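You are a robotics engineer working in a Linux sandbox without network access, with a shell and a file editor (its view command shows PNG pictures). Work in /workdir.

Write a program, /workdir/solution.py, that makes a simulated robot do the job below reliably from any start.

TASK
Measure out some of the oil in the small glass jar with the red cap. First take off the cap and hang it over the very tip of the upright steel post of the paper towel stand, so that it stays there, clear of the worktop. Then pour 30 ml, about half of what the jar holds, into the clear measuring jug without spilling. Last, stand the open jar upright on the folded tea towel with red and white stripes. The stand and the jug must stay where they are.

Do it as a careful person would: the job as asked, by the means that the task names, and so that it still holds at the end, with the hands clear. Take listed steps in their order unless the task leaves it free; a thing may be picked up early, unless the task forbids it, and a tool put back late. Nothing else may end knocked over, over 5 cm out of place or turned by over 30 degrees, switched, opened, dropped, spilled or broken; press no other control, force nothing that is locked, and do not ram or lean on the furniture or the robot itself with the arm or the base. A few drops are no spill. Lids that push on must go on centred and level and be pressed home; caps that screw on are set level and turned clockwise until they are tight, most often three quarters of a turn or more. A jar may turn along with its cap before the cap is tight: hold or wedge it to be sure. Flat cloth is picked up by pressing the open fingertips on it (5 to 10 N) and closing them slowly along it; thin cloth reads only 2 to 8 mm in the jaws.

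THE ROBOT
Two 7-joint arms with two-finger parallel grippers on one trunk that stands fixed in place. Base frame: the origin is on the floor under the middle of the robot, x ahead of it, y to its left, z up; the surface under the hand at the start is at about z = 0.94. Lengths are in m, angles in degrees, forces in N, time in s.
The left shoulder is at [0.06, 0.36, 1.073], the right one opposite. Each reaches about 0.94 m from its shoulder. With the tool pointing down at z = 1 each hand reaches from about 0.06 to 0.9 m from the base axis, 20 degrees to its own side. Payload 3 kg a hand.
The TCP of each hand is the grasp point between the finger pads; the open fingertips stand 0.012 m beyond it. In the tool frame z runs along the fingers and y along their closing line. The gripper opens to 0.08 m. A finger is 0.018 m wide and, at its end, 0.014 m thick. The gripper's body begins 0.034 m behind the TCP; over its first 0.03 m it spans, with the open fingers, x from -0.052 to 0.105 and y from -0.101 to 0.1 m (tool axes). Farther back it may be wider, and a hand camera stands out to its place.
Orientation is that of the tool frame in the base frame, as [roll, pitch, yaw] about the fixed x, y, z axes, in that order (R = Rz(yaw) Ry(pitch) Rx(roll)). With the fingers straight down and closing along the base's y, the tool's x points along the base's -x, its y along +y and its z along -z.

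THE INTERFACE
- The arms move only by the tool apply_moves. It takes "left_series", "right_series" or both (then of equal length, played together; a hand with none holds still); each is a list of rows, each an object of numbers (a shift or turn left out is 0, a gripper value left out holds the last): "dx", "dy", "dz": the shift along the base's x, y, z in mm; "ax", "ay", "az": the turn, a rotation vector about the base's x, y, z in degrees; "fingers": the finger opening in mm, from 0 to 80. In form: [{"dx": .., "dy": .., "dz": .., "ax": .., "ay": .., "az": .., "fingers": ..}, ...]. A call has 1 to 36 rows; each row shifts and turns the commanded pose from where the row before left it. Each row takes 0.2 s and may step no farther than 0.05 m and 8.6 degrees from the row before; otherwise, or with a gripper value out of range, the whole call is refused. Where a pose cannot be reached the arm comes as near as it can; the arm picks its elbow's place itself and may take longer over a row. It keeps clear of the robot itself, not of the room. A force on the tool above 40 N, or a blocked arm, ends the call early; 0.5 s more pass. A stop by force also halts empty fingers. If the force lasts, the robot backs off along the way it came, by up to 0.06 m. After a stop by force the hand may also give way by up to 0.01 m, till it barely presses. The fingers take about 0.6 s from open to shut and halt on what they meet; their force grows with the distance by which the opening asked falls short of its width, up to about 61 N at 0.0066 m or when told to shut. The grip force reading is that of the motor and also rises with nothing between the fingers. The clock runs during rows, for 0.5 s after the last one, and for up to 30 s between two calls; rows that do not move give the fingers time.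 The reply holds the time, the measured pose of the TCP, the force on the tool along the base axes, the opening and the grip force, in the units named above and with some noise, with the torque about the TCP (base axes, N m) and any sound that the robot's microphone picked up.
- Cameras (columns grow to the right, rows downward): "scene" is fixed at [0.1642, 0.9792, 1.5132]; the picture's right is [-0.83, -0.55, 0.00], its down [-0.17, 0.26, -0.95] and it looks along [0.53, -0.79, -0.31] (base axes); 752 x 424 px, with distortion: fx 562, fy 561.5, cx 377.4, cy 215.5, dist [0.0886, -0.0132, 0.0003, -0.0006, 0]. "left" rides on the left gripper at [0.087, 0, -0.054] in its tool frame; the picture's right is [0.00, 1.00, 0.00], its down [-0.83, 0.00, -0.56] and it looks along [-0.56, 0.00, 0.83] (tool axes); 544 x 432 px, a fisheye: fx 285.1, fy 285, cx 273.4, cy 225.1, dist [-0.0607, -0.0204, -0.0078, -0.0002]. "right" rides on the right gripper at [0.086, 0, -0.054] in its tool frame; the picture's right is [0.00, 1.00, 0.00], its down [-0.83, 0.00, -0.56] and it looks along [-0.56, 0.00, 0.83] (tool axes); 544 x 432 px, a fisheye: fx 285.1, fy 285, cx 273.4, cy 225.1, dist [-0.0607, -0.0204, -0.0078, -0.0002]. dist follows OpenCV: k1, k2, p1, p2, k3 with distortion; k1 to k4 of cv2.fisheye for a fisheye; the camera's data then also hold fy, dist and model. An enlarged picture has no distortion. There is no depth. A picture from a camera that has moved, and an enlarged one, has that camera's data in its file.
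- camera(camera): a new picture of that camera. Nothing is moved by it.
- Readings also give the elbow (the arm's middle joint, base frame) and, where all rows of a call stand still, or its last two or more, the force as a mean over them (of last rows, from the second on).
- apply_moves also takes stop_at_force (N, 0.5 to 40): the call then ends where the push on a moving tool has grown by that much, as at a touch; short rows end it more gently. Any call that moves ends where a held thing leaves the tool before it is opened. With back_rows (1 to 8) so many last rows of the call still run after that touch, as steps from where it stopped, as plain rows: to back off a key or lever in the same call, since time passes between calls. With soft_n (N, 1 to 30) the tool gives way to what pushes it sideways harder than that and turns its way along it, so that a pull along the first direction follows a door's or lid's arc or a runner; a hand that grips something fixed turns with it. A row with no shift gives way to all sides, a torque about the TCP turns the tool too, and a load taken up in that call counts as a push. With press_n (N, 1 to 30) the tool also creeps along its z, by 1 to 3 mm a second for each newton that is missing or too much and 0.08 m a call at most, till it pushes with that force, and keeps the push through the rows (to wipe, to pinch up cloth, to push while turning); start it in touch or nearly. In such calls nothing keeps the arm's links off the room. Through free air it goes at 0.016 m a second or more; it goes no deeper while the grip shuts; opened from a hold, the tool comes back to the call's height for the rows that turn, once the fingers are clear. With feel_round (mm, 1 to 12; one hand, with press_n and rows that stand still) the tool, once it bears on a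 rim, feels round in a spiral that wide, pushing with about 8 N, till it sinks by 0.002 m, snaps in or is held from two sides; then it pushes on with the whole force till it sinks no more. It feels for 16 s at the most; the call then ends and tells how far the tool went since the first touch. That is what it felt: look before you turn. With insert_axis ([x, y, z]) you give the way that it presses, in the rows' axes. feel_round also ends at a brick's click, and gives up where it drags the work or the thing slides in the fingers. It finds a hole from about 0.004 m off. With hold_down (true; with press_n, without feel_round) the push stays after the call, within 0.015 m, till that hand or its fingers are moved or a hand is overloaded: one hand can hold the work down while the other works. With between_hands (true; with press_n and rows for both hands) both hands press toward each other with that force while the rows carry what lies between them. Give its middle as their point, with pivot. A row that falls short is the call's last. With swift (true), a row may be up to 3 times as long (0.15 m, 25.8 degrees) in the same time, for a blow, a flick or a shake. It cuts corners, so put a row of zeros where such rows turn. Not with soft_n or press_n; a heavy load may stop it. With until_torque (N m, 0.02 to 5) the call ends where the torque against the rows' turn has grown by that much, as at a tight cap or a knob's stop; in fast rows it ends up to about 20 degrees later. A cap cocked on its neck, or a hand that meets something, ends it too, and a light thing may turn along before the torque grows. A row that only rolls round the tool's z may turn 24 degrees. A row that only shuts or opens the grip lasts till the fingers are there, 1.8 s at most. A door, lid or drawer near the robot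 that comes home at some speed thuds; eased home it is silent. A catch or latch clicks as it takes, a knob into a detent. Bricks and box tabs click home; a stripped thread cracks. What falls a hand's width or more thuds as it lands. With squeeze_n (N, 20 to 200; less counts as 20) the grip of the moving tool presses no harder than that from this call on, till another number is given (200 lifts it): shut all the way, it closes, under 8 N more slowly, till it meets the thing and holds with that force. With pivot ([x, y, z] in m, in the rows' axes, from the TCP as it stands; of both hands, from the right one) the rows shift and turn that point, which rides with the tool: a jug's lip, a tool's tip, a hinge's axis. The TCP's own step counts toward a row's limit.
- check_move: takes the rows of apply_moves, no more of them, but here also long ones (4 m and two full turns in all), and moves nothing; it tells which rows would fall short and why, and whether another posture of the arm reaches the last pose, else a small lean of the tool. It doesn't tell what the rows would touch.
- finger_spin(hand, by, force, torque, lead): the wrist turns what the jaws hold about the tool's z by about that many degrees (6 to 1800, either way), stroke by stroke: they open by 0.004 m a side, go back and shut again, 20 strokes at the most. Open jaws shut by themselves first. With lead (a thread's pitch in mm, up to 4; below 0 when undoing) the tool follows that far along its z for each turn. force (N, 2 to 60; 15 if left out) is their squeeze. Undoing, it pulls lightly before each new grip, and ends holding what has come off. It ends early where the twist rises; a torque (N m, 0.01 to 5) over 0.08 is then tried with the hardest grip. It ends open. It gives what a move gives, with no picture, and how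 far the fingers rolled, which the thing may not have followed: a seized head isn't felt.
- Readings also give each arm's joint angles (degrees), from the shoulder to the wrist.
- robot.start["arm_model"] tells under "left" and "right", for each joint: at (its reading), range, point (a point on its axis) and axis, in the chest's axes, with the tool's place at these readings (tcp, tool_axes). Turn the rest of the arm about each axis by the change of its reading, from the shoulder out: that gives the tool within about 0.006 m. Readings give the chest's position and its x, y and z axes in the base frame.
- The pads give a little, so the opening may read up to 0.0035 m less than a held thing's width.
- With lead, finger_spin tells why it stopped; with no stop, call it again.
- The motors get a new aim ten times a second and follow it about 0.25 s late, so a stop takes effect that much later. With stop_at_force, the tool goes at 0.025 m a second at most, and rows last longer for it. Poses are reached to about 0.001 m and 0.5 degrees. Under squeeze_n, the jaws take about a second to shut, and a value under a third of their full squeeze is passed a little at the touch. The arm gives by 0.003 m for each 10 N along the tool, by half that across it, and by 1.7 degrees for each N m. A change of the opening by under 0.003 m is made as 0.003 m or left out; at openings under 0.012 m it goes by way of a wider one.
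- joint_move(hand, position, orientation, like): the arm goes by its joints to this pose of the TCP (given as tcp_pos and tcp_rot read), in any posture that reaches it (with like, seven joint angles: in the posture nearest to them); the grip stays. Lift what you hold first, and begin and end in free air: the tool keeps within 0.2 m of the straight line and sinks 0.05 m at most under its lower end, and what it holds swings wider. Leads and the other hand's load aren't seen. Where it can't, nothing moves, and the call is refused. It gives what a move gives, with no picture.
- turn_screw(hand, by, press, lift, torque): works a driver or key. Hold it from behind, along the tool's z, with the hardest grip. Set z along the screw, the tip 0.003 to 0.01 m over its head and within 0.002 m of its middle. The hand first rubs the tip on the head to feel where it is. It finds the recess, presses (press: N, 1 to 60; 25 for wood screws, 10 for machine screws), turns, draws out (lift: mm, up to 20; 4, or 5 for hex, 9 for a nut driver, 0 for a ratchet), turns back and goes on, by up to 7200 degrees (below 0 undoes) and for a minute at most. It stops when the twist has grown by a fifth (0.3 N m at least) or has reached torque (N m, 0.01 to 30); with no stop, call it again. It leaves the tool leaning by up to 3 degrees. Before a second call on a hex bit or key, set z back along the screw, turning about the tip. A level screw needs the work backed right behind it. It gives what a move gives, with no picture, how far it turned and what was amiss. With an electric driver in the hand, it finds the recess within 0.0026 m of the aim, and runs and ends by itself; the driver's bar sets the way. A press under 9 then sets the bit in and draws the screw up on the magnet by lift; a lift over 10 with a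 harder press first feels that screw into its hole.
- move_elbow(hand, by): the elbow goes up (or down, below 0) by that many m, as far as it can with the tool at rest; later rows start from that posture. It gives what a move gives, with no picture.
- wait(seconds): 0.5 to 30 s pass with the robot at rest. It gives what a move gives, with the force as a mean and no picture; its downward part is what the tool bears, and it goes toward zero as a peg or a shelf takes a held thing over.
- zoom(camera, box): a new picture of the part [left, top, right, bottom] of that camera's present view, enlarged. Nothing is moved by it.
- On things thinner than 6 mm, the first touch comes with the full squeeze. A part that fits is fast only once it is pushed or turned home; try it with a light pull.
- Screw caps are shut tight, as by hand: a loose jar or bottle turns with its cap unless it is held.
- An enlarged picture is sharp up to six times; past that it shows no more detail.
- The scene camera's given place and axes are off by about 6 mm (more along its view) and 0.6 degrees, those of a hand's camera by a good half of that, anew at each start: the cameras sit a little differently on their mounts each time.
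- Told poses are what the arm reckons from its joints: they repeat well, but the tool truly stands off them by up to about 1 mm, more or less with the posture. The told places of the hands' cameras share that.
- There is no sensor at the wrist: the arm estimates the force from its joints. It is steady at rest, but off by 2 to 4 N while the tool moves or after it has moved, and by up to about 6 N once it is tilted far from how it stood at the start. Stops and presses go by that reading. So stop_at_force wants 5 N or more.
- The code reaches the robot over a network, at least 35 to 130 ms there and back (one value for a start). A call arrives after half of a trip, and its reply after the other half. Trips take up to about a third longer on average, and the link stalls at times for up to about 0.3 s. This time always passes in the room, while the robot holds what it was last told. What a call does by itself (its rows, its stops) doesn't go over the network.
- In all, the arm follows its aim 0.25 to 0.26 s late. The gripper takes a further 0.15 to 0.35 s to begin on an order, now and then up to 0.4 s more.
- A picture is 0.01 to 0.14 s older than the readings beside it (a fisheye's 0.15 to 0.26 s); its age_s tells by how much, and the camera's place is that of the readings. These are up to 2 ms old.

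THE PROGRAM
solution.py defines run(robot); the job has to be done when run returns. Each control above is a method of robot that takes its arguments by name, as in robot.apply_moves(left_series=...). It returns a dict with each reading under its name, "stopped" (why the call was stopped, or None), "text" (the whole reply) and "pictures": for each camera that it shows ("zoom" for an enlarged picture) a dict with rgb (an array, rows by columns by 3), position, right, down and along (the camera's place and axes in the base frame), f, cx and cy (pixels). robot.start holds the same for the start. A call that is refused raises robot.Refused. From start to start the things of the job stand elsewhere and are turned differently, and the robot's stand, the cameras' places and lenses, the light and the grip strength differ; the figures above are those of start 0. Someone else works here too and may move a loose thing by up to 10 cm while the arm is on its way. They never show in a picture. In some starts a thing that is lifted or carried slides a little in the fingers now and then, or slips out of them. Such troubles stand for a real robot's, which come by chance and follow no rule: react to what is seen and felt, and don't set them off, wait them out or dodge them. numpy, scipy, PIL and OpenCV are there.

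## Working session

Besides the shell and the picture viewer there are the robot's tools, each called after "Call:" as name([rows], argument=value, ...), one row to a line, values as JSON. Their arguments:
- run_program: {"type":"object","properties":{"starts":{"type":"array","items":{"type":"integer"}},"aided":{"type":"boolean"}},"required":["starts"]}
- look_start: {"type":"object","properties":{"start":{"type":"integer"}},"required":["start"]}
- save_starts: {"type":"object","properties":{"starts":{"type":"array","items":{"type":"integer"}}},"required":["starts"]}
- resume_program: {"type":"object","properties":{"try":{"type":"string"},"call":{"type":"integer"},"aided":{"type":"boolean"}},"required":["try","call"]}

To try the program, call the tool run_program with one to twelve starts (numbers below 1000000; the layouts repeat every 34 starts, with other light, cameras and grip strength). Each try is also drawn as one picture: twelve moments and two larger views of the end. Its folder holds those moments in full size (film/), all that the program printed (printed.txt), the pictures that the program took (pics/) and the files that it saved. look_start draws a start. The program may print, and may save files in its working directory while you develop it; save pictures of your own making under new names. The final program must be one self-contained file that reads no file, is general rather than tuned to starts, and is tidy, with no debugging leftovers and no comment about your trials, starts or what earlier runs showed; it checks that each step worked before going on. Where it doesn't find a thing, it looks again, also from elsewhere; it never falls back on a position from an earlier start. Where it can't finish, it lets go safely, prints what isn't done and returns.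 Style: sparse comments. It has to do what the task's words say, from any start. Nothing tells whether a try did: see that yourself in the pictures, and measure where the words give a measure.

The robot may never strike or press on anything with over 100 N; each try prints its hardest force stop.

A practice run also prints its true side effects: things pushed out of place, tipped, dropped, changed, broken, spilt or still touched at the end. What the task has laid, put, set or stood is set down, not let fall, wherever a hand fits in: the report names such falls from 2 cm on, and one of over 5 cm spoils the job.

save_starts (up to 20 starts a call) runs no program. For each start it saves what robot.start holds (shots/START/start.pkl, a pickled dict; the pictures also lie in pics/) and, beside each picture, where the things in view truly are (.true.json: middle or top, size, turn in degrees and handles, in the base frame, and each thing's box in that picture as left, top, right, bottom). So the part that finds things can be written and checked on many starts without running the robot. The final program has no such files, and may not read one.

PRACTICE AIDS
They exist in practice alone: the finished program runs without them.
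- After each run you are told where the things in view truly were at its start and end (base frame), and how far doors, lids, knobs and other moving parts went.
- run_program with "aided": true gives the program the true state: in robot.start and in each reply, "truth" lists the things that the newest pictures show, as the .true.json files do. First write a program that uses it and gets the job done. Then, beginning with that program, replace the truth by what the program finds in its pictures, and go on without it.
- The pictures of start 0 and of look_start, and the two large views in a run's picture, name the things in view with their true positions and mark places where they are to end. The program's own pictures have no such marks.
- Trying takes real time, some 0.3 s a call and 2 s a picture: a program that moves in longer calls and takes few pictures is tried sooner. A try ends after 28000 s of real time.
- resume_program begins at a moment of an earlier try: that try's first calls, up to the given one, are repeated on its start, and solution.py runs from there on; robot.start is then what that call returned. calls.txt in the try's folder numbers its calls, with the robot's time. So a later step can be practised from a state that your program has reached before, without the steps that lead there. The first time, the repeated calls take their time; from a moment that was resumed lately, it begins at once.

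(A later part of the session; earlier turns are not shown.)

```bash
cd /workdir && ls runs/012_start44 runs/012_start44/film | head -50; cat runs/012_start44/printed.txt | tail -30; cat runs/012_start44/dev.txt | cut -c1-210
```

```text
runs/012_start44:
calls.txt
dev.txt
film
film.png
log.pkl
pics
printed.txt
solution.py

runs/012_start44/film:
00_0s.png
01_17s.png
02_34s.png
03_52s.png
04_69s.png
05_100s.png
06_126s.png
07_156s.png
08_185s.png
09_220s.png
10_264s.png
11_299s.png
level 50.30
tilt 83.17
level 35.41
tilt 85.76
level 29.21
tilt 86.09
level 28.71
done, poured 29.1 time 298.6
      find_island (([0.3532, 0.0935, 0.0] yaw0) 0.7578) (3.0s)
      find_stand ([0.6152, -0.0029, 1.254] 1.0) (0.7s)
      find_jug ([0.6035, 0.2686, 1.085] 0.7358) (0.9s)
1 survey/look_over/reach joint 6.1 left [0.5221, 0.2826, 1.3252] F [1.7, -1.2, 0.0] w 0.0802 0.0802  dq 0
3   PIC survey/look_over left {} TRUE foot [0.397, 0.062, 0.9395] 0 -115.0 cap [0.397, 0.062, 1.046] 0
      find_jug ([0.6068, 0.2685, 1.085] 0.5951) (1.3s)
      find_handle [[-0.9613, -0.2756, 0.0], [-0.9397, -0.342, 0.0]] (0.0s)
      find_towel (([0.8412, 0.2961, 0.954] yaw152) 0.8569999933242798) (0.2s)
      find_cap ([0.3977, 0.0594, 1.046] 0.9899) (1.0s)
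4 park/reach joint 12.0 left [0.4203, 0.3903, 1.3731] F [3.4, 0.1, -0.2] w 0.0802 0.0802  dq 0
5 pick_jar/reach joint 16.0 right [0.3982, 0.0593, 1.116] F [0.5, -0.2, -0.3] w 0.0802 0.0802  dq 0
7   PIC pick_jar/centre_cap/see_cap right {} TRUE foot [0.397, 0.062, 0.9395] 0 -115.0 cap [0.397, 0.062, 1.046] 0
      fit_cap ([0.3962, 0.0605, 1.0447] 0.9497) (0.8s)
8 pick_jar/centre_cap/slide apply 23.1 right [0.3978, 0.0595, 1.116] F [1.4, -0.5, -0.7] w 0.0802 0.0802  
10   PIC pick_jar/centre_cap/see_cap right {} TRUE foot [0.397, 0.062, 0.9395] 0 -115.0 cap [0.397, 0.062, 1.046] 0
      fit_cap ([0.3967, 0.0595, 1.0467] 0.9793) (0.8s)
11 pick_jar/approach/slide apply 26.4 right [0.3973, 0.0598, 1.0759] F [1.4, -2.3, 0.0] w 0.0802 0.0802  
12 pick_jar/approach/feel apply 29.0 right [0.3972, 0.0602, 1.0361] F [1.0, -0.8, 0.2] w 0.0802 0.0802  
14   PIC pick_jar/see_cap right {} TRUE foot [0.397, 0.062, 0.9395] 0 -115.0 cap [0.397, 0.062, 1.046] 0
      fit_cap ([0.3971, 0.0613, 1.046] 0.9107) (0.0s)
15 pick_jar/lift_jar/shut_on/grip apply 32.1 right [0.397, 0.0603, 1.0363] F [1.1, -1.0, 0.1] w 0.0802 0.0384  
16 pick_jar/lift_jar/shift/slide apply 34.3 right [0.3973, 0.0598, 1.0561] F [0.7, -0.2, -1.4] w 0.0802 0.0384  
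17 pick_jar/lift_jar/shift/slide apply 35.8 right [0.3967, 0.0599, 1.1164] F [0.9, -1.1, -2.7] w 0.0802 0.0384  
18 give_to_holder/present/reach joint 37.6 right [0.3997, -0.0002, 1.3613] F [1.1, -0.7, -2.3] w 0.0802 0.0384  dq 3
19 give_to_holder/stand_by/reach joint 39.5 left [0.411, 0.2173, 1.3165] F [1.7, 3.5, -0.7] w 0.0802 0.0384  dq 1
20 give_to_holder/stand_by/reach joint 41.3 left [0.4002, 0.1199, 1.3074] F [2.5, 3.7, -1.9] w 0.0802 0.0384  dq 1
22   PIC give_to_holder/hanging_foot/see_cap right {'right': [0.4, -0.0, 1.265]} TRUE foot [0.4, 0.002, 1.2645] 1 -137.0 cap [0.4, 0.002, 1.371] 1
      fit_cap ([0.4, -0.0, 1.3714] 0.7493) (0.0s)
23   PIC give_to_holder left {'right': [0.4, -0.0, 1.2654]} TRUE foot [0.4, 0.002, 1.2645] 1 -137.0 cap [0.4, 0.002, 1.371] 1
      fit_label (124.9991 [0.4015, -0.0, 1.2694] 0.6424000263214111) (0.0s)
24 give_to_holder/present/reach joint 44.2 right [0.4002, 0.0002, 1.3609] F [-0.3, -2.2, -0.6] w 0.0802 0.0384  dq 0
26   PIC give_to_holder/hanging_foot/see_cap right {'right': [0.4, -0.0, 1.265]} TRUE foot [0.401, 0.001, 1.2635] 1 -172.0 cap [0.401, 0.002, 1.37] 1
      fit_cap ([0.4, -0.0, 1.3706] 0.525) (0.0s)
27   PIC give_to_holder left {'right': [0.4, -0.0, 1.2646]} TRUE foot [0.401, 0.001, 1.2635] 1 -172.0 cap [0.401, 0.002, 1.37] 1
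      fit_label (89.9991 [0.403, -0.0, 1.2681] 0.8564000129699707) (0.0s)
28 give_to_holder/take_jar/approach/slide apply 47.4 left [0.4001, 0.0385, 1.3065] F [2.7, 2.8, -1.5] w 0.0802 0.0384  
29 give_to_holder/take_jar/approach/feel apply 50.2 left [0.3995, -0.0013, 1.3063] F [2.3, 2.5, -0.2] w 0.0802 0.0384  
30 give_to_holder/take_jar/shut_on/grip apply 51.9 left [0.4009, -0.0014, 1.3064] F [4.1, 1.6, -0.1] w 0.0448 0.0384  
31 give_to_holder/take_jar/let_go/grip apply 53.7 right [0.4004, 0.0, 1.3601] F [1.4, -0.6, 0.2] w 0.0448 0.0798  
32 unscrew/back_off/shift/slide apply 55.1 right [0.3999, -0.0003, 1.4001] F [1.4, 0.3, 0.3] w 0.0448 0.0798  
33 unscrew/reach joint 56.2 right [0.4002, -0.0002, 1.4054] F [1.8, -0.9, -0.9] w 0.0448 0.0798  dq 1
35   PIC unscrew/see_cap right {'left': [0.4, -0.0, 1.2646]} TRUE foot [0.4, 0.002, 1.2635] 0 -172.0 cap [0.4, 0.002, 1.37] 0
      fit_cap ([0.3992, 0.0004, 1.37] 0.987) (0.1s)
36 unscrew/approach/slide apply 58.2 right [0.3987, 0.0002, 1.4045] F [2.4, -0.4, -0.3] w 0.0448 0.0798  
37 unscrew/approach/feel apply 61.0 right [0.3988, -0.0001, 1.3655] F [-0.2, 0.1, -0.5] w 0.0448 0.0798  
38 unscrew/shut_on/grip apply 63.4 right [0.3989, 0.0003, 1.3653] F [0.5, -1.4, -0.6] w 0.0448 0.0372  
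39 unscrew/slide apply 69.3 right [0.4001, 0.0003, 1.3659] F [3.3, 0.1, 2.6] w 0.0448 0.0372  
40 unscrew finge 89.0 right [0.3996, 0.0021, 1.3738] F [0.4, -0.7, -1.2] w 0.0448 0.0376 it has come off its thread and is still held 0.0], [0.0, 0.0, 1.0]]|fingers rolled: -280.0|strokes: 3|stopped: it has com
41 unscrew/shut_on/grip apply 90.3 right [0.3996, 0.0021, 1.3737] F [0.1, -0.7, -1.2] w 0.0448 0.0376  
42 unscrew/feel apply 92.3 right [0.3989, 0.0022, 1.3861] F [0.2, -1.7, -0.8] w 0.0448 0.0376  
43 regrip_cap/feel apply 95.4 right [0.3994, 0.0021, 1.3671] F [1.1, -0.2, 0.1] w 0.0448 0.0376 stopped in row 13 (right hand): the force on the tool changed by as much as was asked; the commanded pose now lies
44 regrip_cap/let_go/grip apply 97.1 right [0.3994, 0.002, 1.3671] F [0.8, -0.3, -0.1] w 0.0448 0.0695  
45 regrip_cap/back_off/shift/slide apply 98.7 right [0.3988, 0.003, 1.4271] F [1.6, -1.1, 0.1] w 0.0448 0.0695  
46 regrip_cap/reach joint 100.4 right [0.3661, -0.0174, 1.4349] F [0.2, -0.2, 0.1] w 0.0448 0.0695  dq 1
47 regrip_cap/reach joint 101.9 right [0.3383, -0.0468, 1.4398] F [0.1, -1.3, -1.1] w 0.0448 0.0695  dq 1
48 regrip_cap/reach joint 103.8 right [0.3987, -0.056, 1.4047] F [-1.5, -2.8, 0.4] w 0.0448 0.0695  dq 1
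50   PIC regrip_cap/see_cap right {'left': [0.3991, 0.0014, 1.262]} TRUE foot [0.399, 0.002, 1.2625] 0 -171.0 cap [0.399, 0.002, 1.372] 0
      fit_cap ([0.3991, 0.0014, 1.3727] 0.9496) (0.0s)
51 regrip_cap/approach/slide apply 106.1 right [0.3989, -0.0317, 1.3885] F [-0.7, -2.5, 0.7] w 0.0445 0.0695  
52 regrip_cap/approach/feel apply 108.9 right [0.3994, 0.0019, 1.3657] F [0.3, -2.4, 0.0] w 0.0445 0.0695  
53 regrip_cap/shut_on/grip apply 112.3 right [0.3996, 0.0017, 1.3656] F [0.1, -2.5, -0.3] w 0.0445 0.038  
54 regrip_cap/shift/slide apply 115.4 right [0.3992, 0.0017, 1.4057] F [-0.2, -1.9, 0.2] w 0.0445 0.038  
55 regrip_cap/back_off/shift/slide apply 117.0 right [0.3993, -0.0475, 1.4401] F [-1.2, -2.9, 0.0] w 0.0445 0.038  
56 hang_cap/reach joint 119.2 right [0.5102, -0.0969, 1.4044] F [-1.5, -1.4, -0.6] w 0.0445 0.038  dq 1
57 hang_cap/reach joint 121.0 right [0.5687, -0.0539, 1.2843] F [-1.9, -0.8, 0.9] w 0.0445 0.038  dq 3
58 hang_cap/see_post/slide apply 121.8 right [0.5686, -0.0538, 1.2843] F [-1.9, -0.7, 0.9] w 0.0445 0.038  
60   PIC hang_cap/see_post right {'left': [0.3991, 0.0014, 1.262]} TRUE foot [0.399, 0.002, 1.2625] 0 -170.0 cap [0.569, -0.053, 1.291] 0
61 hang_cap/see_post/slide apply 124.1 right [0.6026, -0.0618, 1.284] F [-2.1, -1.8, -0.6] w 0.0445 0.038  
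63   PIC hang_cap/see_post right {'left': [0.3991, 0.0014, 1.262]} TRUE foot [0.4, 0.002, 1.2625] 0 -170.0 cap [0.602, -0.061, 1.29] 0
64 hang_cap/see_post/slide apply 126.3 right [0.6369, -0.0687, 1.2839] F [-2.6, -1.3, 0.7] w 0.0445 0.038  
66   PIC hang_cap/see_post right {'left': [0.3991, 0.0014, 1.262]} TRUE foot [0.399, 0.002, 1.2625] 0 -170.0 cap [0.637, -0.068, 1.29] 0
      fit_post ([0.6157, -0.0028, 1.2535] 0.7329) (3.7s)
67   PIC hang_cap/see_cap right {'left': [0.3991, 0.0014, 1.262]} TRUE foot [0.399, 0.002, 1.2625] 0 -170.0 cap [0.637, -0.068, 1.29] 0
      fit_cap ([0.6367, -0.0689, 1.2911] 0.7803) (0.0s)
68 hang_cap/shift/slide apply 133.0 right [0.616, -0.0032, 1.2787] F [-1.1, -2.8, -0.1] w 0.0445 0.038  
69 hang_cap/feel apply 137.2 right [0.6157, -0.0031, 1.2496] F [0.0, -2.0, 0.9] w 0.0445 0.038 stopped in row 18 (right hand): the force on the tool changed by as much as was asked; the commanded pose now lies 
70 hang_cap/let_go/grip apply 138.8 right [0.6157, -0.003, 1.2496] F [0.2, -1.8, 0.3] w 0.0445 0.06  
71 hang_cap/back_off/shift/slide apply 140.6 right [0.6034, -0.059, 1.2895] F [-0.5, -0.5, 0.2] w 0.0445 0.06  
73   PIC hang_cap/see_cap right {'left': [0.3991, 0.0014, 1.262]} TRUE foot [0.399, 0.002, 1.2615] 0 -170.0 cap [0.616, -0.002, 1.256] 4
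      fit_cap ([0.6165, -0.0029, 1.2566] 0.8927) (0.1s)
74 hang_cap/grip apply 143.5 right [0.6035, -0.0588, 1.2894] F [-0.6, -1.2, 0.1] w 0.0445 0.0802  
75 pour/measure_oil/measure_oil/show_jar/slide apply 144.3 left [0.4006, -0.0025, 1.307] F [4.0, 2.3, -2.5] w 0.0445 0.0802  
76 pour/measure_oil/measure_oil/reach joint 146.2 right [0.5634, -0.1409, 1.3311] F [-0.6, -2.4, 1.0] w 0.0445 0.0802  dq 0
77 pour/measure_oil/measure_oil/reach joint 148.2 right [0.4003, -0.0759, 1.3445] F [-0.3, -2.4, 0.5] w 0.0445 0.0802  dq 1
79   PIC pour/measure_oil/measure_oil/see_ring right {'left': [0.4, 0.0, 1.265]} TRUE foot [0.4, 0.001, 1.2645] 0 -170.0 cap [0.616, -0.002, 1.256] 4
      fit_ring ([0.3996, -0.0, 1.2644] 0.6672) (0.0s)
      fit_level (0.0503 0.30469998717308044) (0.0s)
LEVEL 50.30
TILT 83.17
80 pour/tip_jar/tip_jar/back_off/shift/slide apply 151.7 left [0.4009, 0.0473, 1.3075] F [3.7, 3.0, -1.7] w 0.0445 0.0802  
81 pour/tip_jar/tip_jar/reach joint 153.5 left [0.5619, 0.3339, 1.2487] F [2.8, 2.1, 0.1] w 0.0445 0.0802  dq 1
82 pour/tip_jar/tip_jar/slide apply 155.8 left [0.545, 0.3569, 1.2696] F [2.6, -1.2, -0.8] w 0.0445 0.0802  
84   PIC pour/tip_jar/tip_jar/jug_stayed left {'left': [0.5225, 0.3865, 1.2474]} TRUE foot [0.548, 0.352, 1.2265] 55 -139.0 cap [0.616, -0.002, 1.256] 4
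      find_jug ([0.6029, 0.2682, 1.085] 0.709) (0.0s)
      find_jug ([0.6029, 0.2682, 1.085] 0.709) (0.1s)
85 pour/tip_jar/tip_jar/slide apply 159.8 left [0.5696, 0.3215, 1.1397] F [1.5, -0.5, -1.4] w 0.0445 0.0802  
86 pour/tip_jar/tip_jar apply 164.3 left [0.5677, 0.3249, 1.1226] F [0.5, -2.0, 1.3] w 0.0445 0.0802  
88 pour/tip_jar/tip_jar apply 172.4 left [0.5699, 0.322, 1.1398] F [3.1, 0.3, -2.3] w 0.0445 0.0802  
89 pour/tip_jar/tip_jar/slide apply 174.8 left [0.5618, 0.3326, 1.2493] F [2.7, 2.6, -2.2] w 0.0445 0.0802  
90 pour/measure_oil/measure_oil/show_jar/reach joint 176.5 left [0.4002, 0.0479, 1.3083] F [3.7, 1.9, -1.6] w 0.0445 0.0802  dq 1
91 pour/measure_oil/measure_oil/show_jar/slide apply 177.8 left [0.4007, -0.0029, 1.3075] F [3.6, 2.5, -3.3] w 0.0445 0.0802  
92 pour/measure_oil/measure_oil/reach joint 179.4 right [0.3997, -0.0767, 1.3281] F [-0.6, -2.4, -0.1] w 0.0445 0.0802  dq 0
94   PIC pour/measure_oil/measure_oil/see_ring right {'left': [0.4, -0.0, 1.265]} TRUE foot [0.4, 0.001, 1.2655] 0 -170.0 cap [0.616, -0.002, 1.256] 4
      fit_ring ([0.4003, -0.0, 1.2655] 0.6396) (0.0s)
      fit_level (0.0354 0.30820000171661377) (0.0s)
LEVEL 35.41
TILT 85.76
95 pour/tip_jar/tip_jar/back_off/shift/slide apply 182.9 left [0.4009, 0.0478, 1.3087] F [2.6, 2.5, -3.0] w 0.0445 0.0802  
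96 pour/tip_jar/tip_jar/reach joint 184.6 left [0.5613, 0.3346, 1.2484] F [3.0, 2.0, -1.9] w 0.0445 0.0802  dq 1
97 pour/tip_jar/tip_jar/slide apply 186.8 left [0.5443, 0.3582, 1.2698] F [3.8, -0.1, -1.5] w 0.0445 0.0802  
99   PIC pour/tip_jar/tip_jar/jug_stayed left {'left': [0.5225, 0.3865, 1.2474]} TRUE foot [0.547, 0.353, 1.2265] 55 -139.0 cap [0.616, -0.002, 1.256] 4
      find_jug ([0.6097, 0.2771, 1.085] 0.6848) (0.0s)
      find_jug ([0.6097, 0.2771, 1.085] 0.6848) (0.1s)
100 pour/tip_jar/tip_jar/slide apply 190.8 left [0.5691, 0.3217, 1.14] F [3.5, 0.7, -1.8] w 0.0445 0.0802  
101 pour/tip_jar/tip_jar apply 195.8 left [0.5676, 0.3254, 1.1211] F [1.9, 0.3, -2.4] w 0.0445 0.0802  
103 pour/tip_jar/tip_jar apply 203.9 left [0.5696, 0.3226, 1.1396] F [2.1, 0.2, -2.3] w 0.0445 0.0802  
104 pour/tip_jar/tip_jar/slide apply 206.3 left [0.5611, 0.3337, 1.2486] F [2.1, 0.9, -2.8] w 0.0445 0.0802  
105 pour/measure_oil/measure_oil/show_jar/reach joint 208.6 left [0.401, 0.0483, 1.3078] F [3.9, 1.6, -2.7] w 0.0445 0.0802  dq 1
106 pour/measure_oil/measure_oil/show_jar/slide apply 209.9 left [0.4014, -0.0018, 1.3072] F [2.6, 2.9, -3.0] w 0.0445 0.0802  
107 pour/measure_oil/measure_oil/reach/slide apply 210.7 right [0.3999, -0.0767, 1.3235] F [-1.1, -1.8, 0.7] w 0.0445 0.0802  
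109   PIC pour/measure_oil/measure_oil/see_ring right {'left': [0.4, 0.0, 1.265]} TRUE foot [0.401, 0.002, 1.2645] 1 -170.0 cap [0.616, -0.002, 1.256] 4
      fit_ring ([0.4007, -0.0, 1.2641] 0.6276) (0.0s)
      fit_level (0.0292 0.29829999804496765) (0.0s)
LEVEL 29.21
TILT 86.09
110 pour/tip_jar/tip_jar/back_off/shift/slide apply 214.4 left [0.4011, 0.0482, 1.3074] F [4.2, 2.3, -2.4] w 0.0445 0.0802  
111 pour/tip_jar/tip_jar/reach joint 216.1 left [0.5619, 0.3352, 1.2495] F [3.7, 1.6, -2.1] w 0.0445 0.0802  dq 1
112 pour/tip_jar/tip_jar/reach/slide apply 217.0 left [0.5616, 0.3317, 1.2498] F [3.1, 2.2, -1.3] w 0.0445 0.0802  
113 pour/tip_jar/tip_jar/slide apply 219.9 left [0.5444, 0.357, 1.2698] F [2.5, -0.6, -2.5] w 0.0445 0.0802  
115   PIC pour/tip_jar/tip_jar/jug_stayed left {'left': [0.5225, 0.3865, 1.2474]} TRUE foot [0.547, 0.353, 1.2265] 54 -138.0 cap [0.616, -0.002, 1.256] 4
      find_jug ([0.6043, 0.2667, 1.085] 0.7172) (0.0s)
      find_jug ([0.6043, 0.2667, 1.085] 0.7172) (0.1s)
116 pour/tip_jar/tip_jar/slide apply 223.9 left [0.5696, 0.3204, 1.14] F [0.8, 0.7, -3.1] w 0.0445 0.0802  
117 pour/tip_jar/tip_jar apply 228.8 left [0.5675, 0.324, 1.1205] F [1.2, 0.8, -1.4] w 0.0445 0.0802  
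119 pour/tip_jar/tip_jar apply 237.0 left [0.5694, 0.3212, 1.1406] F [2.2, 0.5, -3.1] w 0.0445 0.0802  
120 pour/tip_jar/tip_jar/slide apply 239.3 left [0.5615, 0.333, 1.2492] F [2.5, 1.3, -4.7] w 0.0445 0.0802  
121 pour/measure_oil/measure_oil/show_jar/reach joint 241.6 left [0.4015, 0.0476, 1.3082] F [2.6, 2.2, -3.4] w 0.0445 0.0802  dq 0
122 pour/measure_oil/measure_oil/show_jar/slide apply 243.1 left [0.4015, -0.0019, 1.3084] F [2.4, 2.9, -3.8] w 0.0445 0.0802  
124   PIC pour/measure_oil/measure_oil/see_ring right {'left': [0.4, 0.0, 1.265]} TRUE foot [0.401, 0.002, 1.2655] 0 -170.0 cap [0.616, -0.002, 1.256] 4
      fit_ring ([0.4007, -0.0, 1.2654] 0.626) (0.0s)
      fit_level (0.0287 0.28949999809265137) (0.0s)
LEVEL 28.71
125 take_neck/back_off/shift/slide apply 246.6 right [0.4002, -0.1179, 1.3513] F [-1.4, -0.8, -0.3] w 0.0445 0.0802  
126 take_neck/pass_jar/stand_by/reach joint 248.3 right [0.3999, -0.1202, 1.2853] F [-1.2, -2.9, 1.1] w 0.0445 0.0802  dq 1
128   PIC take_neck/pass_jar/see_ring right {'left': [0.4, 0.0, 1.2654]} TRUE foot [0.401, 0.002, 1.2655] 0 -170.0 cap [0.616, -0.002, 1.256] 4
      fit_ring ([0.4007, -0.0, 1.265] 0.7359) (0.0s)
129 take_neck/pass_jar/take_jar/approach/slide apply 251.4 right [0.4003, -0.0378, 1.2851] F [-2.1, -4.6, -0.4] w 0.0445 0.0802  
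130 take_neck/pass_jar/take_jar/approach/feel apply 254.2 right [0.4003, 0.0016, 1.2848] F [-3.0, -5.7, -1.1] w 0.0445 0.0802  
131 take_neck/pass_jar/take_jar/shut_on/grip apply 256.3 right [0.4007, 0.0016, 1.2848] F [-0.8, -5.5, -0.9] w 0.0445 0.0445  
132 take_neck/pass_jar/take_jar/let_go/grip apply 258.3 left [0.401, -0.0018, 1.3084] F [4.2, 3.0, -2.4] w 0.0794 0.0445  
133 take_neck/pass_jar/back_off/shift/slide apply 261.0 left [0.4007, 0.0872, 1.3086] F [4.5, 2.1, -0.3] w 0.0794 0.0445  
134 take_neck/reach joint 264.1 left [0.379, 0.0923, 1.4586] F [4.2, 1.9, -1.7] w 0.0794 0.0445  dq 1
135 take_neck/reach joint 265.7 left [0.4007, 0.0442, 1.4178] F [1.8, 0.3, -0.8] w 0.0794 0.0445  dq 0
137   PIC take_neck/see_ring left {'right': [0.4, 0.0, 1.265]} TRUE foot [0.4, 0.001, 1.2655] 0 -170.0 cap [0.616, -0.002, 1.256] 4
      fit_ring ([0.398, -0.0, 1.2635] 0.8329) (0.0s)
138 take_neck/take_jar/approach/slide apply 268.0 left [0.4005, 0.0249, 1.391] F [2.5, 0.6, 0.6] w 0.0794 0.0445  
139 take_neck/take_jar/approach/feel apply 270.8 left [0.4004, -0.001, 1.361] F [2.1, 1.5, 0.1] w 0.0794 0.0445  
140 take_neck/take_jar/shut_on/grip apply 272.7 left [0.4003, -0.001, 1.3624] F [1.9, -1.1, 2.5] w 0.0327 0.0445  
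141 take_neck/take_jar/let_go/grip apply 274.5 right [0.3999, 0.0015, 1.2853] F [-1.3, -4.0, -0.2] w 0.0327 0.0802  
142 take_neck/back_off/shift/slide apply 277.0 right [0.3999, -0.1192, 1.2848] F [-1.9, -3.7, -1.0] w 0.0327 0.0802  
143 stand_jar/reach joint 280.1 left [0.7759, 0.3713, 1.2133] F [1.9, 2.4, -1.4] w 0.0327 0.0802  dq 2
145   PIC stand_jar/towel_stayed left {'left': [0.7757, 0.3735, 1.1141]} TRUE foot [0.773, 0.374, 1.1155] 0 -130.0 cap [0.616, -0.002, 1.256] 4
      find_towel (([0.8412, 0.2921, 0.954] yaw148) 0.7006999850273132) (0.2s)
146 stand_jar/slide apply 284.5 left [0.8412, 0.2967, 1.163] F [2.9, 0.8, -1.4] w 0.0327 0.0802  
147 stand_jar/slide apply 286.5 left [0.8407, 0.2965, 1.0835] F [1.5, 0.3, -0.4] w 0.0327 0.0802  
148 stand_jar/feel apply 290.6 left [0.8404, 0.2969, 1.0534] F [2.7, 2.0, 0.9] w 0.0327 0.0802 stopped in row 17 (left hand): the force on the tool changed by as much as was asked; the commanded pose now lies o
149 stand_jar/let_go/grip apply 292.5 left [0.8409, 0.2967, 1.0535] F [3.1, 1.5, -0.3] w 0.0597 0.0802  
150 stand_jar/back_off/shift/slide apply 294.4 left [0.8267, 0.3128, 1.0792] F [2.0, -0.4, -1.7] w 0.0597 0.0802  
151 stand_jar/shift/slide apply 295.8 left [0.827, 0.3133, 1.1202] F [2.1, 0.6, -2.5] w 0.0597 0.0802  
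153   PIC stand_jar left {} TRUE foot [0.838, 0.299, 0.9565] 0 -130.0 cap [0.616, -0.002, 1.256] 4
154 stand_jar/shift/slide apply 298.6 left [0.8268, 0.3133, 1.1793] F [3.5, 1.7, -0.8] w 0.0597 0.0802  
      fit_label (131.5045 [0.8375, 0.2964, 0.9515] 0.6635000109672546) (0.0s)
```

View /workdir/runs/012_start44/film.png

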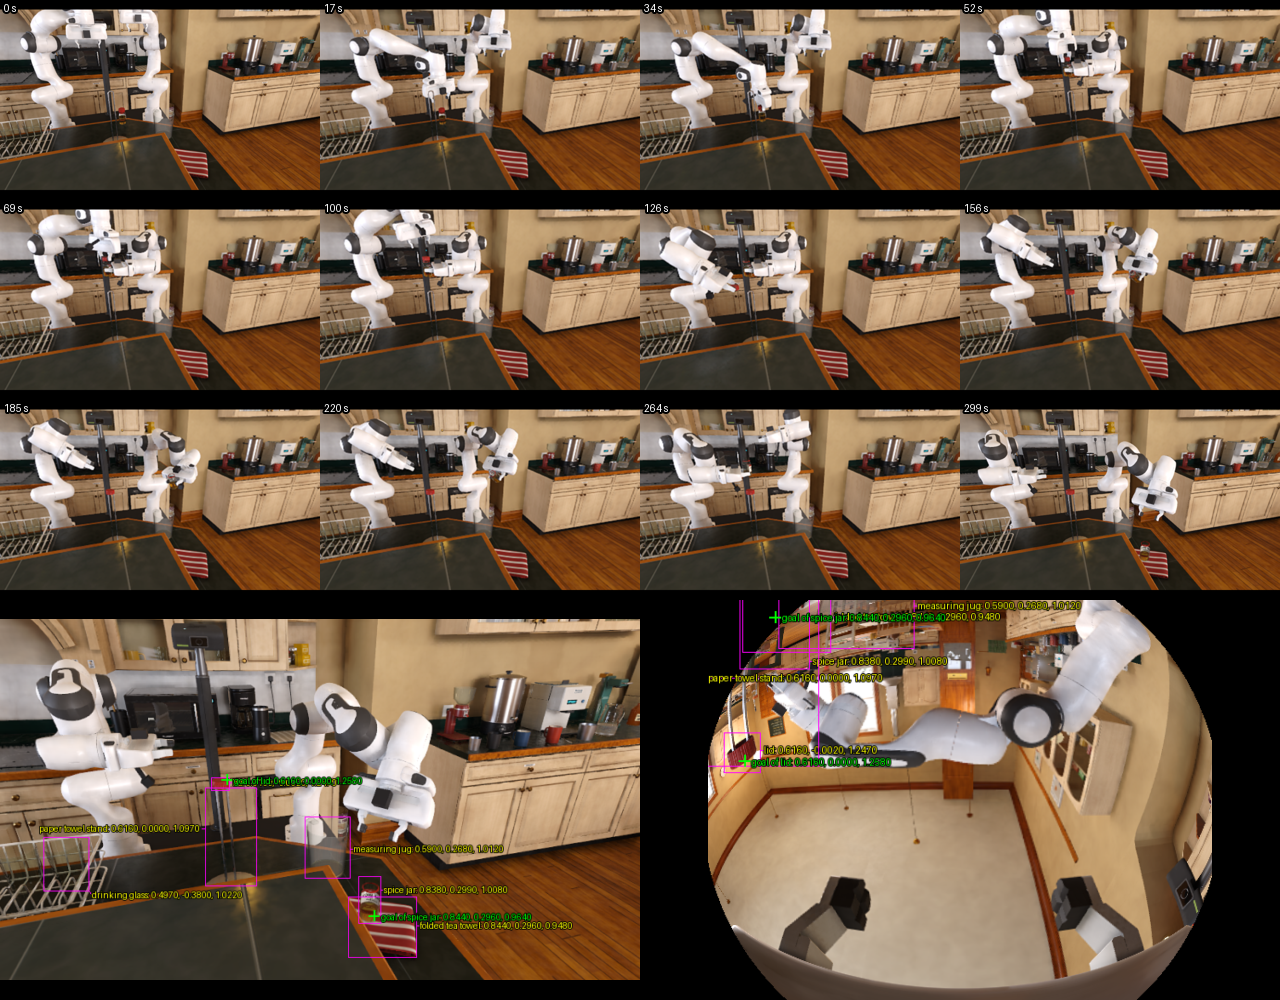

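```bash
cd /workdir && for r in 011_start46 012_start66 012_start37; do echo == $r; tail -14 runs/$r/dev.txt | cut -c1-330; done; cat runs/012_start37/calls.txt | tail -8 | cut -c1-400
```

```text
== 011_start46
      find_cap ([0.469, -0.1132, 1.046] 0.4236) (0.3s)
24 pick_jar/find_jar/search/look_over/reach joint 43.4 right [0.4826, -0.0597, 1.3262] F [0.9, 1.1, -1.4] w 0.08 0.08  dq 4
26   PIC pick_jar/find_jar/search/look_over right {} TRUE foot [0.516, -0.116, 0.9115] 90 -76.0 cap [0.471, -0.127, 0.972] 90
      find_cap ([0.4674, -0.1245, 1.046] 0.4584) (0.6s)
27 pick_jar/find_jar/search/look_over/reach joint 47.0 right [0.5335, -0.0946, 1.3261] F [0.2, 1.8, -0.7] w 0.08 0.08  dq 1
29   PIC pick_jar/find_jar/search/look_over right {} TRUE foot [0.516, -0.116, 0.9115] 90 -76.0 cap [0.471, -0.127, 0.972] 90
      find_cap ([0.4675, -0.1248, 1.046] 0.3304) (0.9s)
30 pick_jar/find_jar/search/look_over/reach joint 50.9 right [0.5016, -0.045, 1.3262] F [0.9, -0.4, 0.4] w 0.08 0.08  dq 0
31 pick_jar/find_jar/search/look_over/reach joint 52.9 right [0.4658, -0.0002, 1.3259] F [0.4, 0.6, -0.6] w 0.08 0.08  dq 0
33   PIC pick_jar/find_jar/search/look_over right {} TRUE foot [0.516, -0.116, 0.9115] 90 -76.0 cap [0.471, -0.127, 0.972] 90
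      find_cap ([0.4673, -0.1243, 1.046] 0.2724) (1.3s)
TROUBLE the jar was not found
34   PIC  left {} TRUE foot [0.516, -0.116, 0.9115] 90 -76.0 cap [0.471, -0.127, 0.972] 90
35   PIC  right {} TRUE foot [0.516, -0.116, 0.9115] 90 -76.0 cap [0.471, -0.127, 0.972] 90
== 012_start66
      find_cap ([0.6495, -0.2227, 1.046] 0.3334) (0.4s)
24 pick_jar/find_jar/search/look_over/reach joint 48.5 right [0.6273, -0.2767, 1.3264] F [-0.7, -1.3, -0.1] w 0.0801 0.0799  dq 1
26   PIC pick_jar/find_jar/search/look_over right {} TRUE foot [0.671, -0.188, 0.9115] 90 -115.0 cap [0.629, -0.169, 0.972] 90
      find_cap ([0.7588, 0.1003, 1.046] 0.3402) (0.6s)
27 pick_jar/find_jar/search/look_over/reach joint 52.2 right [0.6566, -0.3311, 1.3258] F [1.9, -0.8, 1.5] w 0.0801 0.0799  dq 3
29   PIC pick_jar/find_jar/search/look_over right {} TRUE foot [0.671, -0.188, 0.9115] 90 -115.0 cap [0.629, -0.169, 0.972] 90
      find_cap ([0.6298, -0.2098, 1.046] 0.2096) (0.9s)
30 pick_jar/find_jar/search/look_over/reach joint 56.2 right [0.6513, -0.2728, 1.3257] F [1.8, -0.8, 0.1] w 0.0801 0.0799  dq 1
31 pick_jar/find_jar/search/look_over/reach joint 58.1 right [0.6401, -0.2164, 1.3263] F [0.1, -0.7, 1.9] w 0.0801 0.0799  dq 2
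33   PIC pick_jar/find_jar/search/look_over right {} TRUE foot [0.671, -0.188, 0.9115] 90 -115.0 cap [0.629, -0.169, 0.972] 90
      find_cap ([0.7614, 0.1169, 1.046] 0.216) (1.1s)
TROUBLE the jar was not found
34   PIC  left {} TRUE foot [0.671, -0.188, 0.9115] 90 -115.0 cap [0.629, -0.169, 0.972] 90
35   PIC  right {} TRUE foot [0.671, -0.188, 0.9115] 90 -115.0 cap [0.629, -0.169, 0.972] 90
== 012_start37
60 regrip_cap/reach joint 122.0 right [0.3826, -0.0479, 1.4368] F [-1.9, 2.1, -0.7] w 0.0447 0.07  dq 0
61 regrip_cap/reach joint 123.8 right [0.4002, -0.0564, 1.4078] F [-1.2, 1.5, -0.6] w 0.0447 0.07  dq 0
63   PIC regrip_cap/see_cap right {'left': [0.4, 0.0012, 1.2644]} TRUE foot [0.4, 0.0, 1.2645] 0 170.0 cap [0.4, 0.0, 1.374] 0
      fit_cap ([0.3996, 0.0012, 1.3748] 0.9088) (0.0s)
64 regrip_cap/approach/slide apply 126.1 right [0.3995, -0.0317, 1.3907] F [1.0, 2.7, -0.9] w 0.0447 0.07  
65 regrip_cap/approach/feel apply 128.8 right [0.4001, 0.0012, 1.3676] F [-1.9, 1.7, -2.1] w 0.0447 0.07  
66 regrip_cap/shut_on/grip apply 132.2 right [0.3998, 0.0013, 1.3678] F [-1.9, 1.8, -1.9] w 0.0447 0.0383  
67 regrip_cap/shift/slide apply 135.3 right [0.3998, 0.0017, 1.4079] F [0.7, 1.9, -1.6] w 0.0447 0.0383  
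68 regrip_cap/back_off/shift/slide apply 136.9 right [0.3995, -0.0484, 1.4423] F [-1.7, 2.1, -2.8] w 0.0447 0.0383  
69 hang_cap/reach joint 139.1 right [0.6086, -0.0789, 1.352] F [-2.3, 0.3, -0.2] w 0.0447 0.0383  dq 1
70 hang_cap/reach joint 140.4 right [0.6612, -0.0809, 1.3287] F [2.4, 2.3, -4.7] w 0.0447 0.0304 stopped (right hand): the held thing left the tool; the commanded pose is now the measured one dq 27 heard: thud
TROUBLE the right arm was stopped: stopped (right hand): the held thing left the tool; the commanded pose is now the measured one
72   PIC  left {'left': [0.4005, 0.0013, 1.2637]} TRUE foot [0.4, 0.001, 1.2645] 0 170.0 cap [0.271, -0.002, 0.031] 143
73   PIC  right {'left': [0.4005, 0.0013, 1.2637]} TRUE foot [0.4, 0.001, 1.2645] 0 170.0 cap [0.261, -0.009, 0.023] 163
66 132.2 s apply_moves
67 135.3 s apply_moves
68 136.9 s apply_moves
69 139.1 s joint_move
70 140.4 s joint_move
71 141.4 s wait
72 141.5 s camera
73 141.5 s camera
```

```bash
cd /workdir && for r in 011_start46 012_start66; do echo == $r; grep -n -A8 "lift_jar/shut" runs/$r/dev.txt | cut -c1-300; done; cat runs/012_start37/printed.txt; ls runs/012_start37/film
```

```text
== 011_start46
22:17 pick_jar/lift_jar/shut_on/grip apply 34.2 right [0.5563, -0.0072, 1.0363] F [-0.4, 2.3, 1.6] w 0.08 0.038  
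23-18 pick_jar/lift_jar/shift/slide apply 36.4 right [0.5562, -0.0076, 1.0569] F [-1.4, 1.2, -3.3] w 0.08 0.0377  
24-19 pick_jar/lift_jar/shift/slide apply 37.8 right [0.5561, -0.0075, 1.1164] F [0.4, 1.7, -0.2] w 0.08 0.0 stopped in row 5 (right hand): the held thing left the tool; the commanded pose is now the measured one 
25-20 pick_jar/let_go/grip apply 39.7 right [0.5559, -0.0077, 1.1164] F [-0.4, 0.7, 1.0] w 0.08 0.08  
26-21 pick_jar/slide apply 40.5 right [0.5525, -0.0026, 1.1163] F [0.8, 1.7, -0.4] w 0.08 0.08  
27-23   PIC pick_jar right {} TRUE foot [0.516, -0.116, 0.9115] 90 -76.0 cap [0.471, -0.127, 0.972] 90
28-      find_cap ([0.469, -0.1132, 1.046] 0.4236) (0.3s)
29-24 pick_jar/find_jar/search/look_over/reach joint 43.4 right [0.4826, -0.0597, 1.3262] F [0.9, 1.1, -1.4] w 0.08 0.08  dq 4
30-26   PIC pick_jar/find_jar/search/look_over right {} TRUE foot [0.516, -0.116, 0.9115] 90 -76.0 cap [0.471, -0.127, 0.972] 90
== 012_start66
23:17 pick_jar/lift_jar/shut_on/grip apply 38.6 right [0.718, -0.263, 1.0357] F [-0.5, -1.8, 1.2] w 0.0801 0.0385  
24-18 pick_jar/lift_jar/shift/slide apply 40.8 right [0.7179, -0.2639, 1.0562] F [0.1, -1.3, -0.4] w 0.0801 0.0385  
25-19 pick_jar/lift_jar/shift/slide apply 42.4 right [0.7175, -0.2637, 1.1168] F [0.5, -1.9, 1.6] w 0.0801 0.0 stopped in row 5 (right hand): the held thing left the tool; the commanded pose is now the measured one 
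26-20 pick_jar/let_go/grip apply 44.4 right [0.7176, -0.2636, 1.1167] F [-1.0, -2.4, 0.8] w 0.0801 0.0799  
27-21 pick_jar/slide apply 45.2 right [0.7199, -0.2644, 1.1156] F [-0.3, -2.4, 2.4] w 0.0801 0.0799  
28-23   PIC pick_jar right {} TRUE foot [0.671, -0.188, 0.9115] 90 -115.0 cap [0.629, -0.169, 0.972] 90
29-      find_cap ([0.6495, -0.2227, 1.046] 0.3334) (0.4s)
30-24 pick_jar/find_jar/search/look_over/reach joint 48.5 right [0.6273, -0.2767, 1.3264] F [-0.7, -1.3, -0.1] w 0.0801 0.0799  dq 1
31-26   PIC pick_jar/find_jar/search/look_over right {} TRUE foot [0.671, -0.188, 0.9115] 90 -115.0 cap [0.629, -0.169, 0.972] 90
TROUBLE the right arm was stopped: stopped (right hand): the held thing left the tool; the commanded pose is now the measured one 70
00_0s.png
01_13s.png
02_25s.png
03_36s.png
04_47s.png
05_58s.png
06_64s.png
07_75s.png
08_89s.png
09_115s.png
10_129s.png
11_142s.png
```

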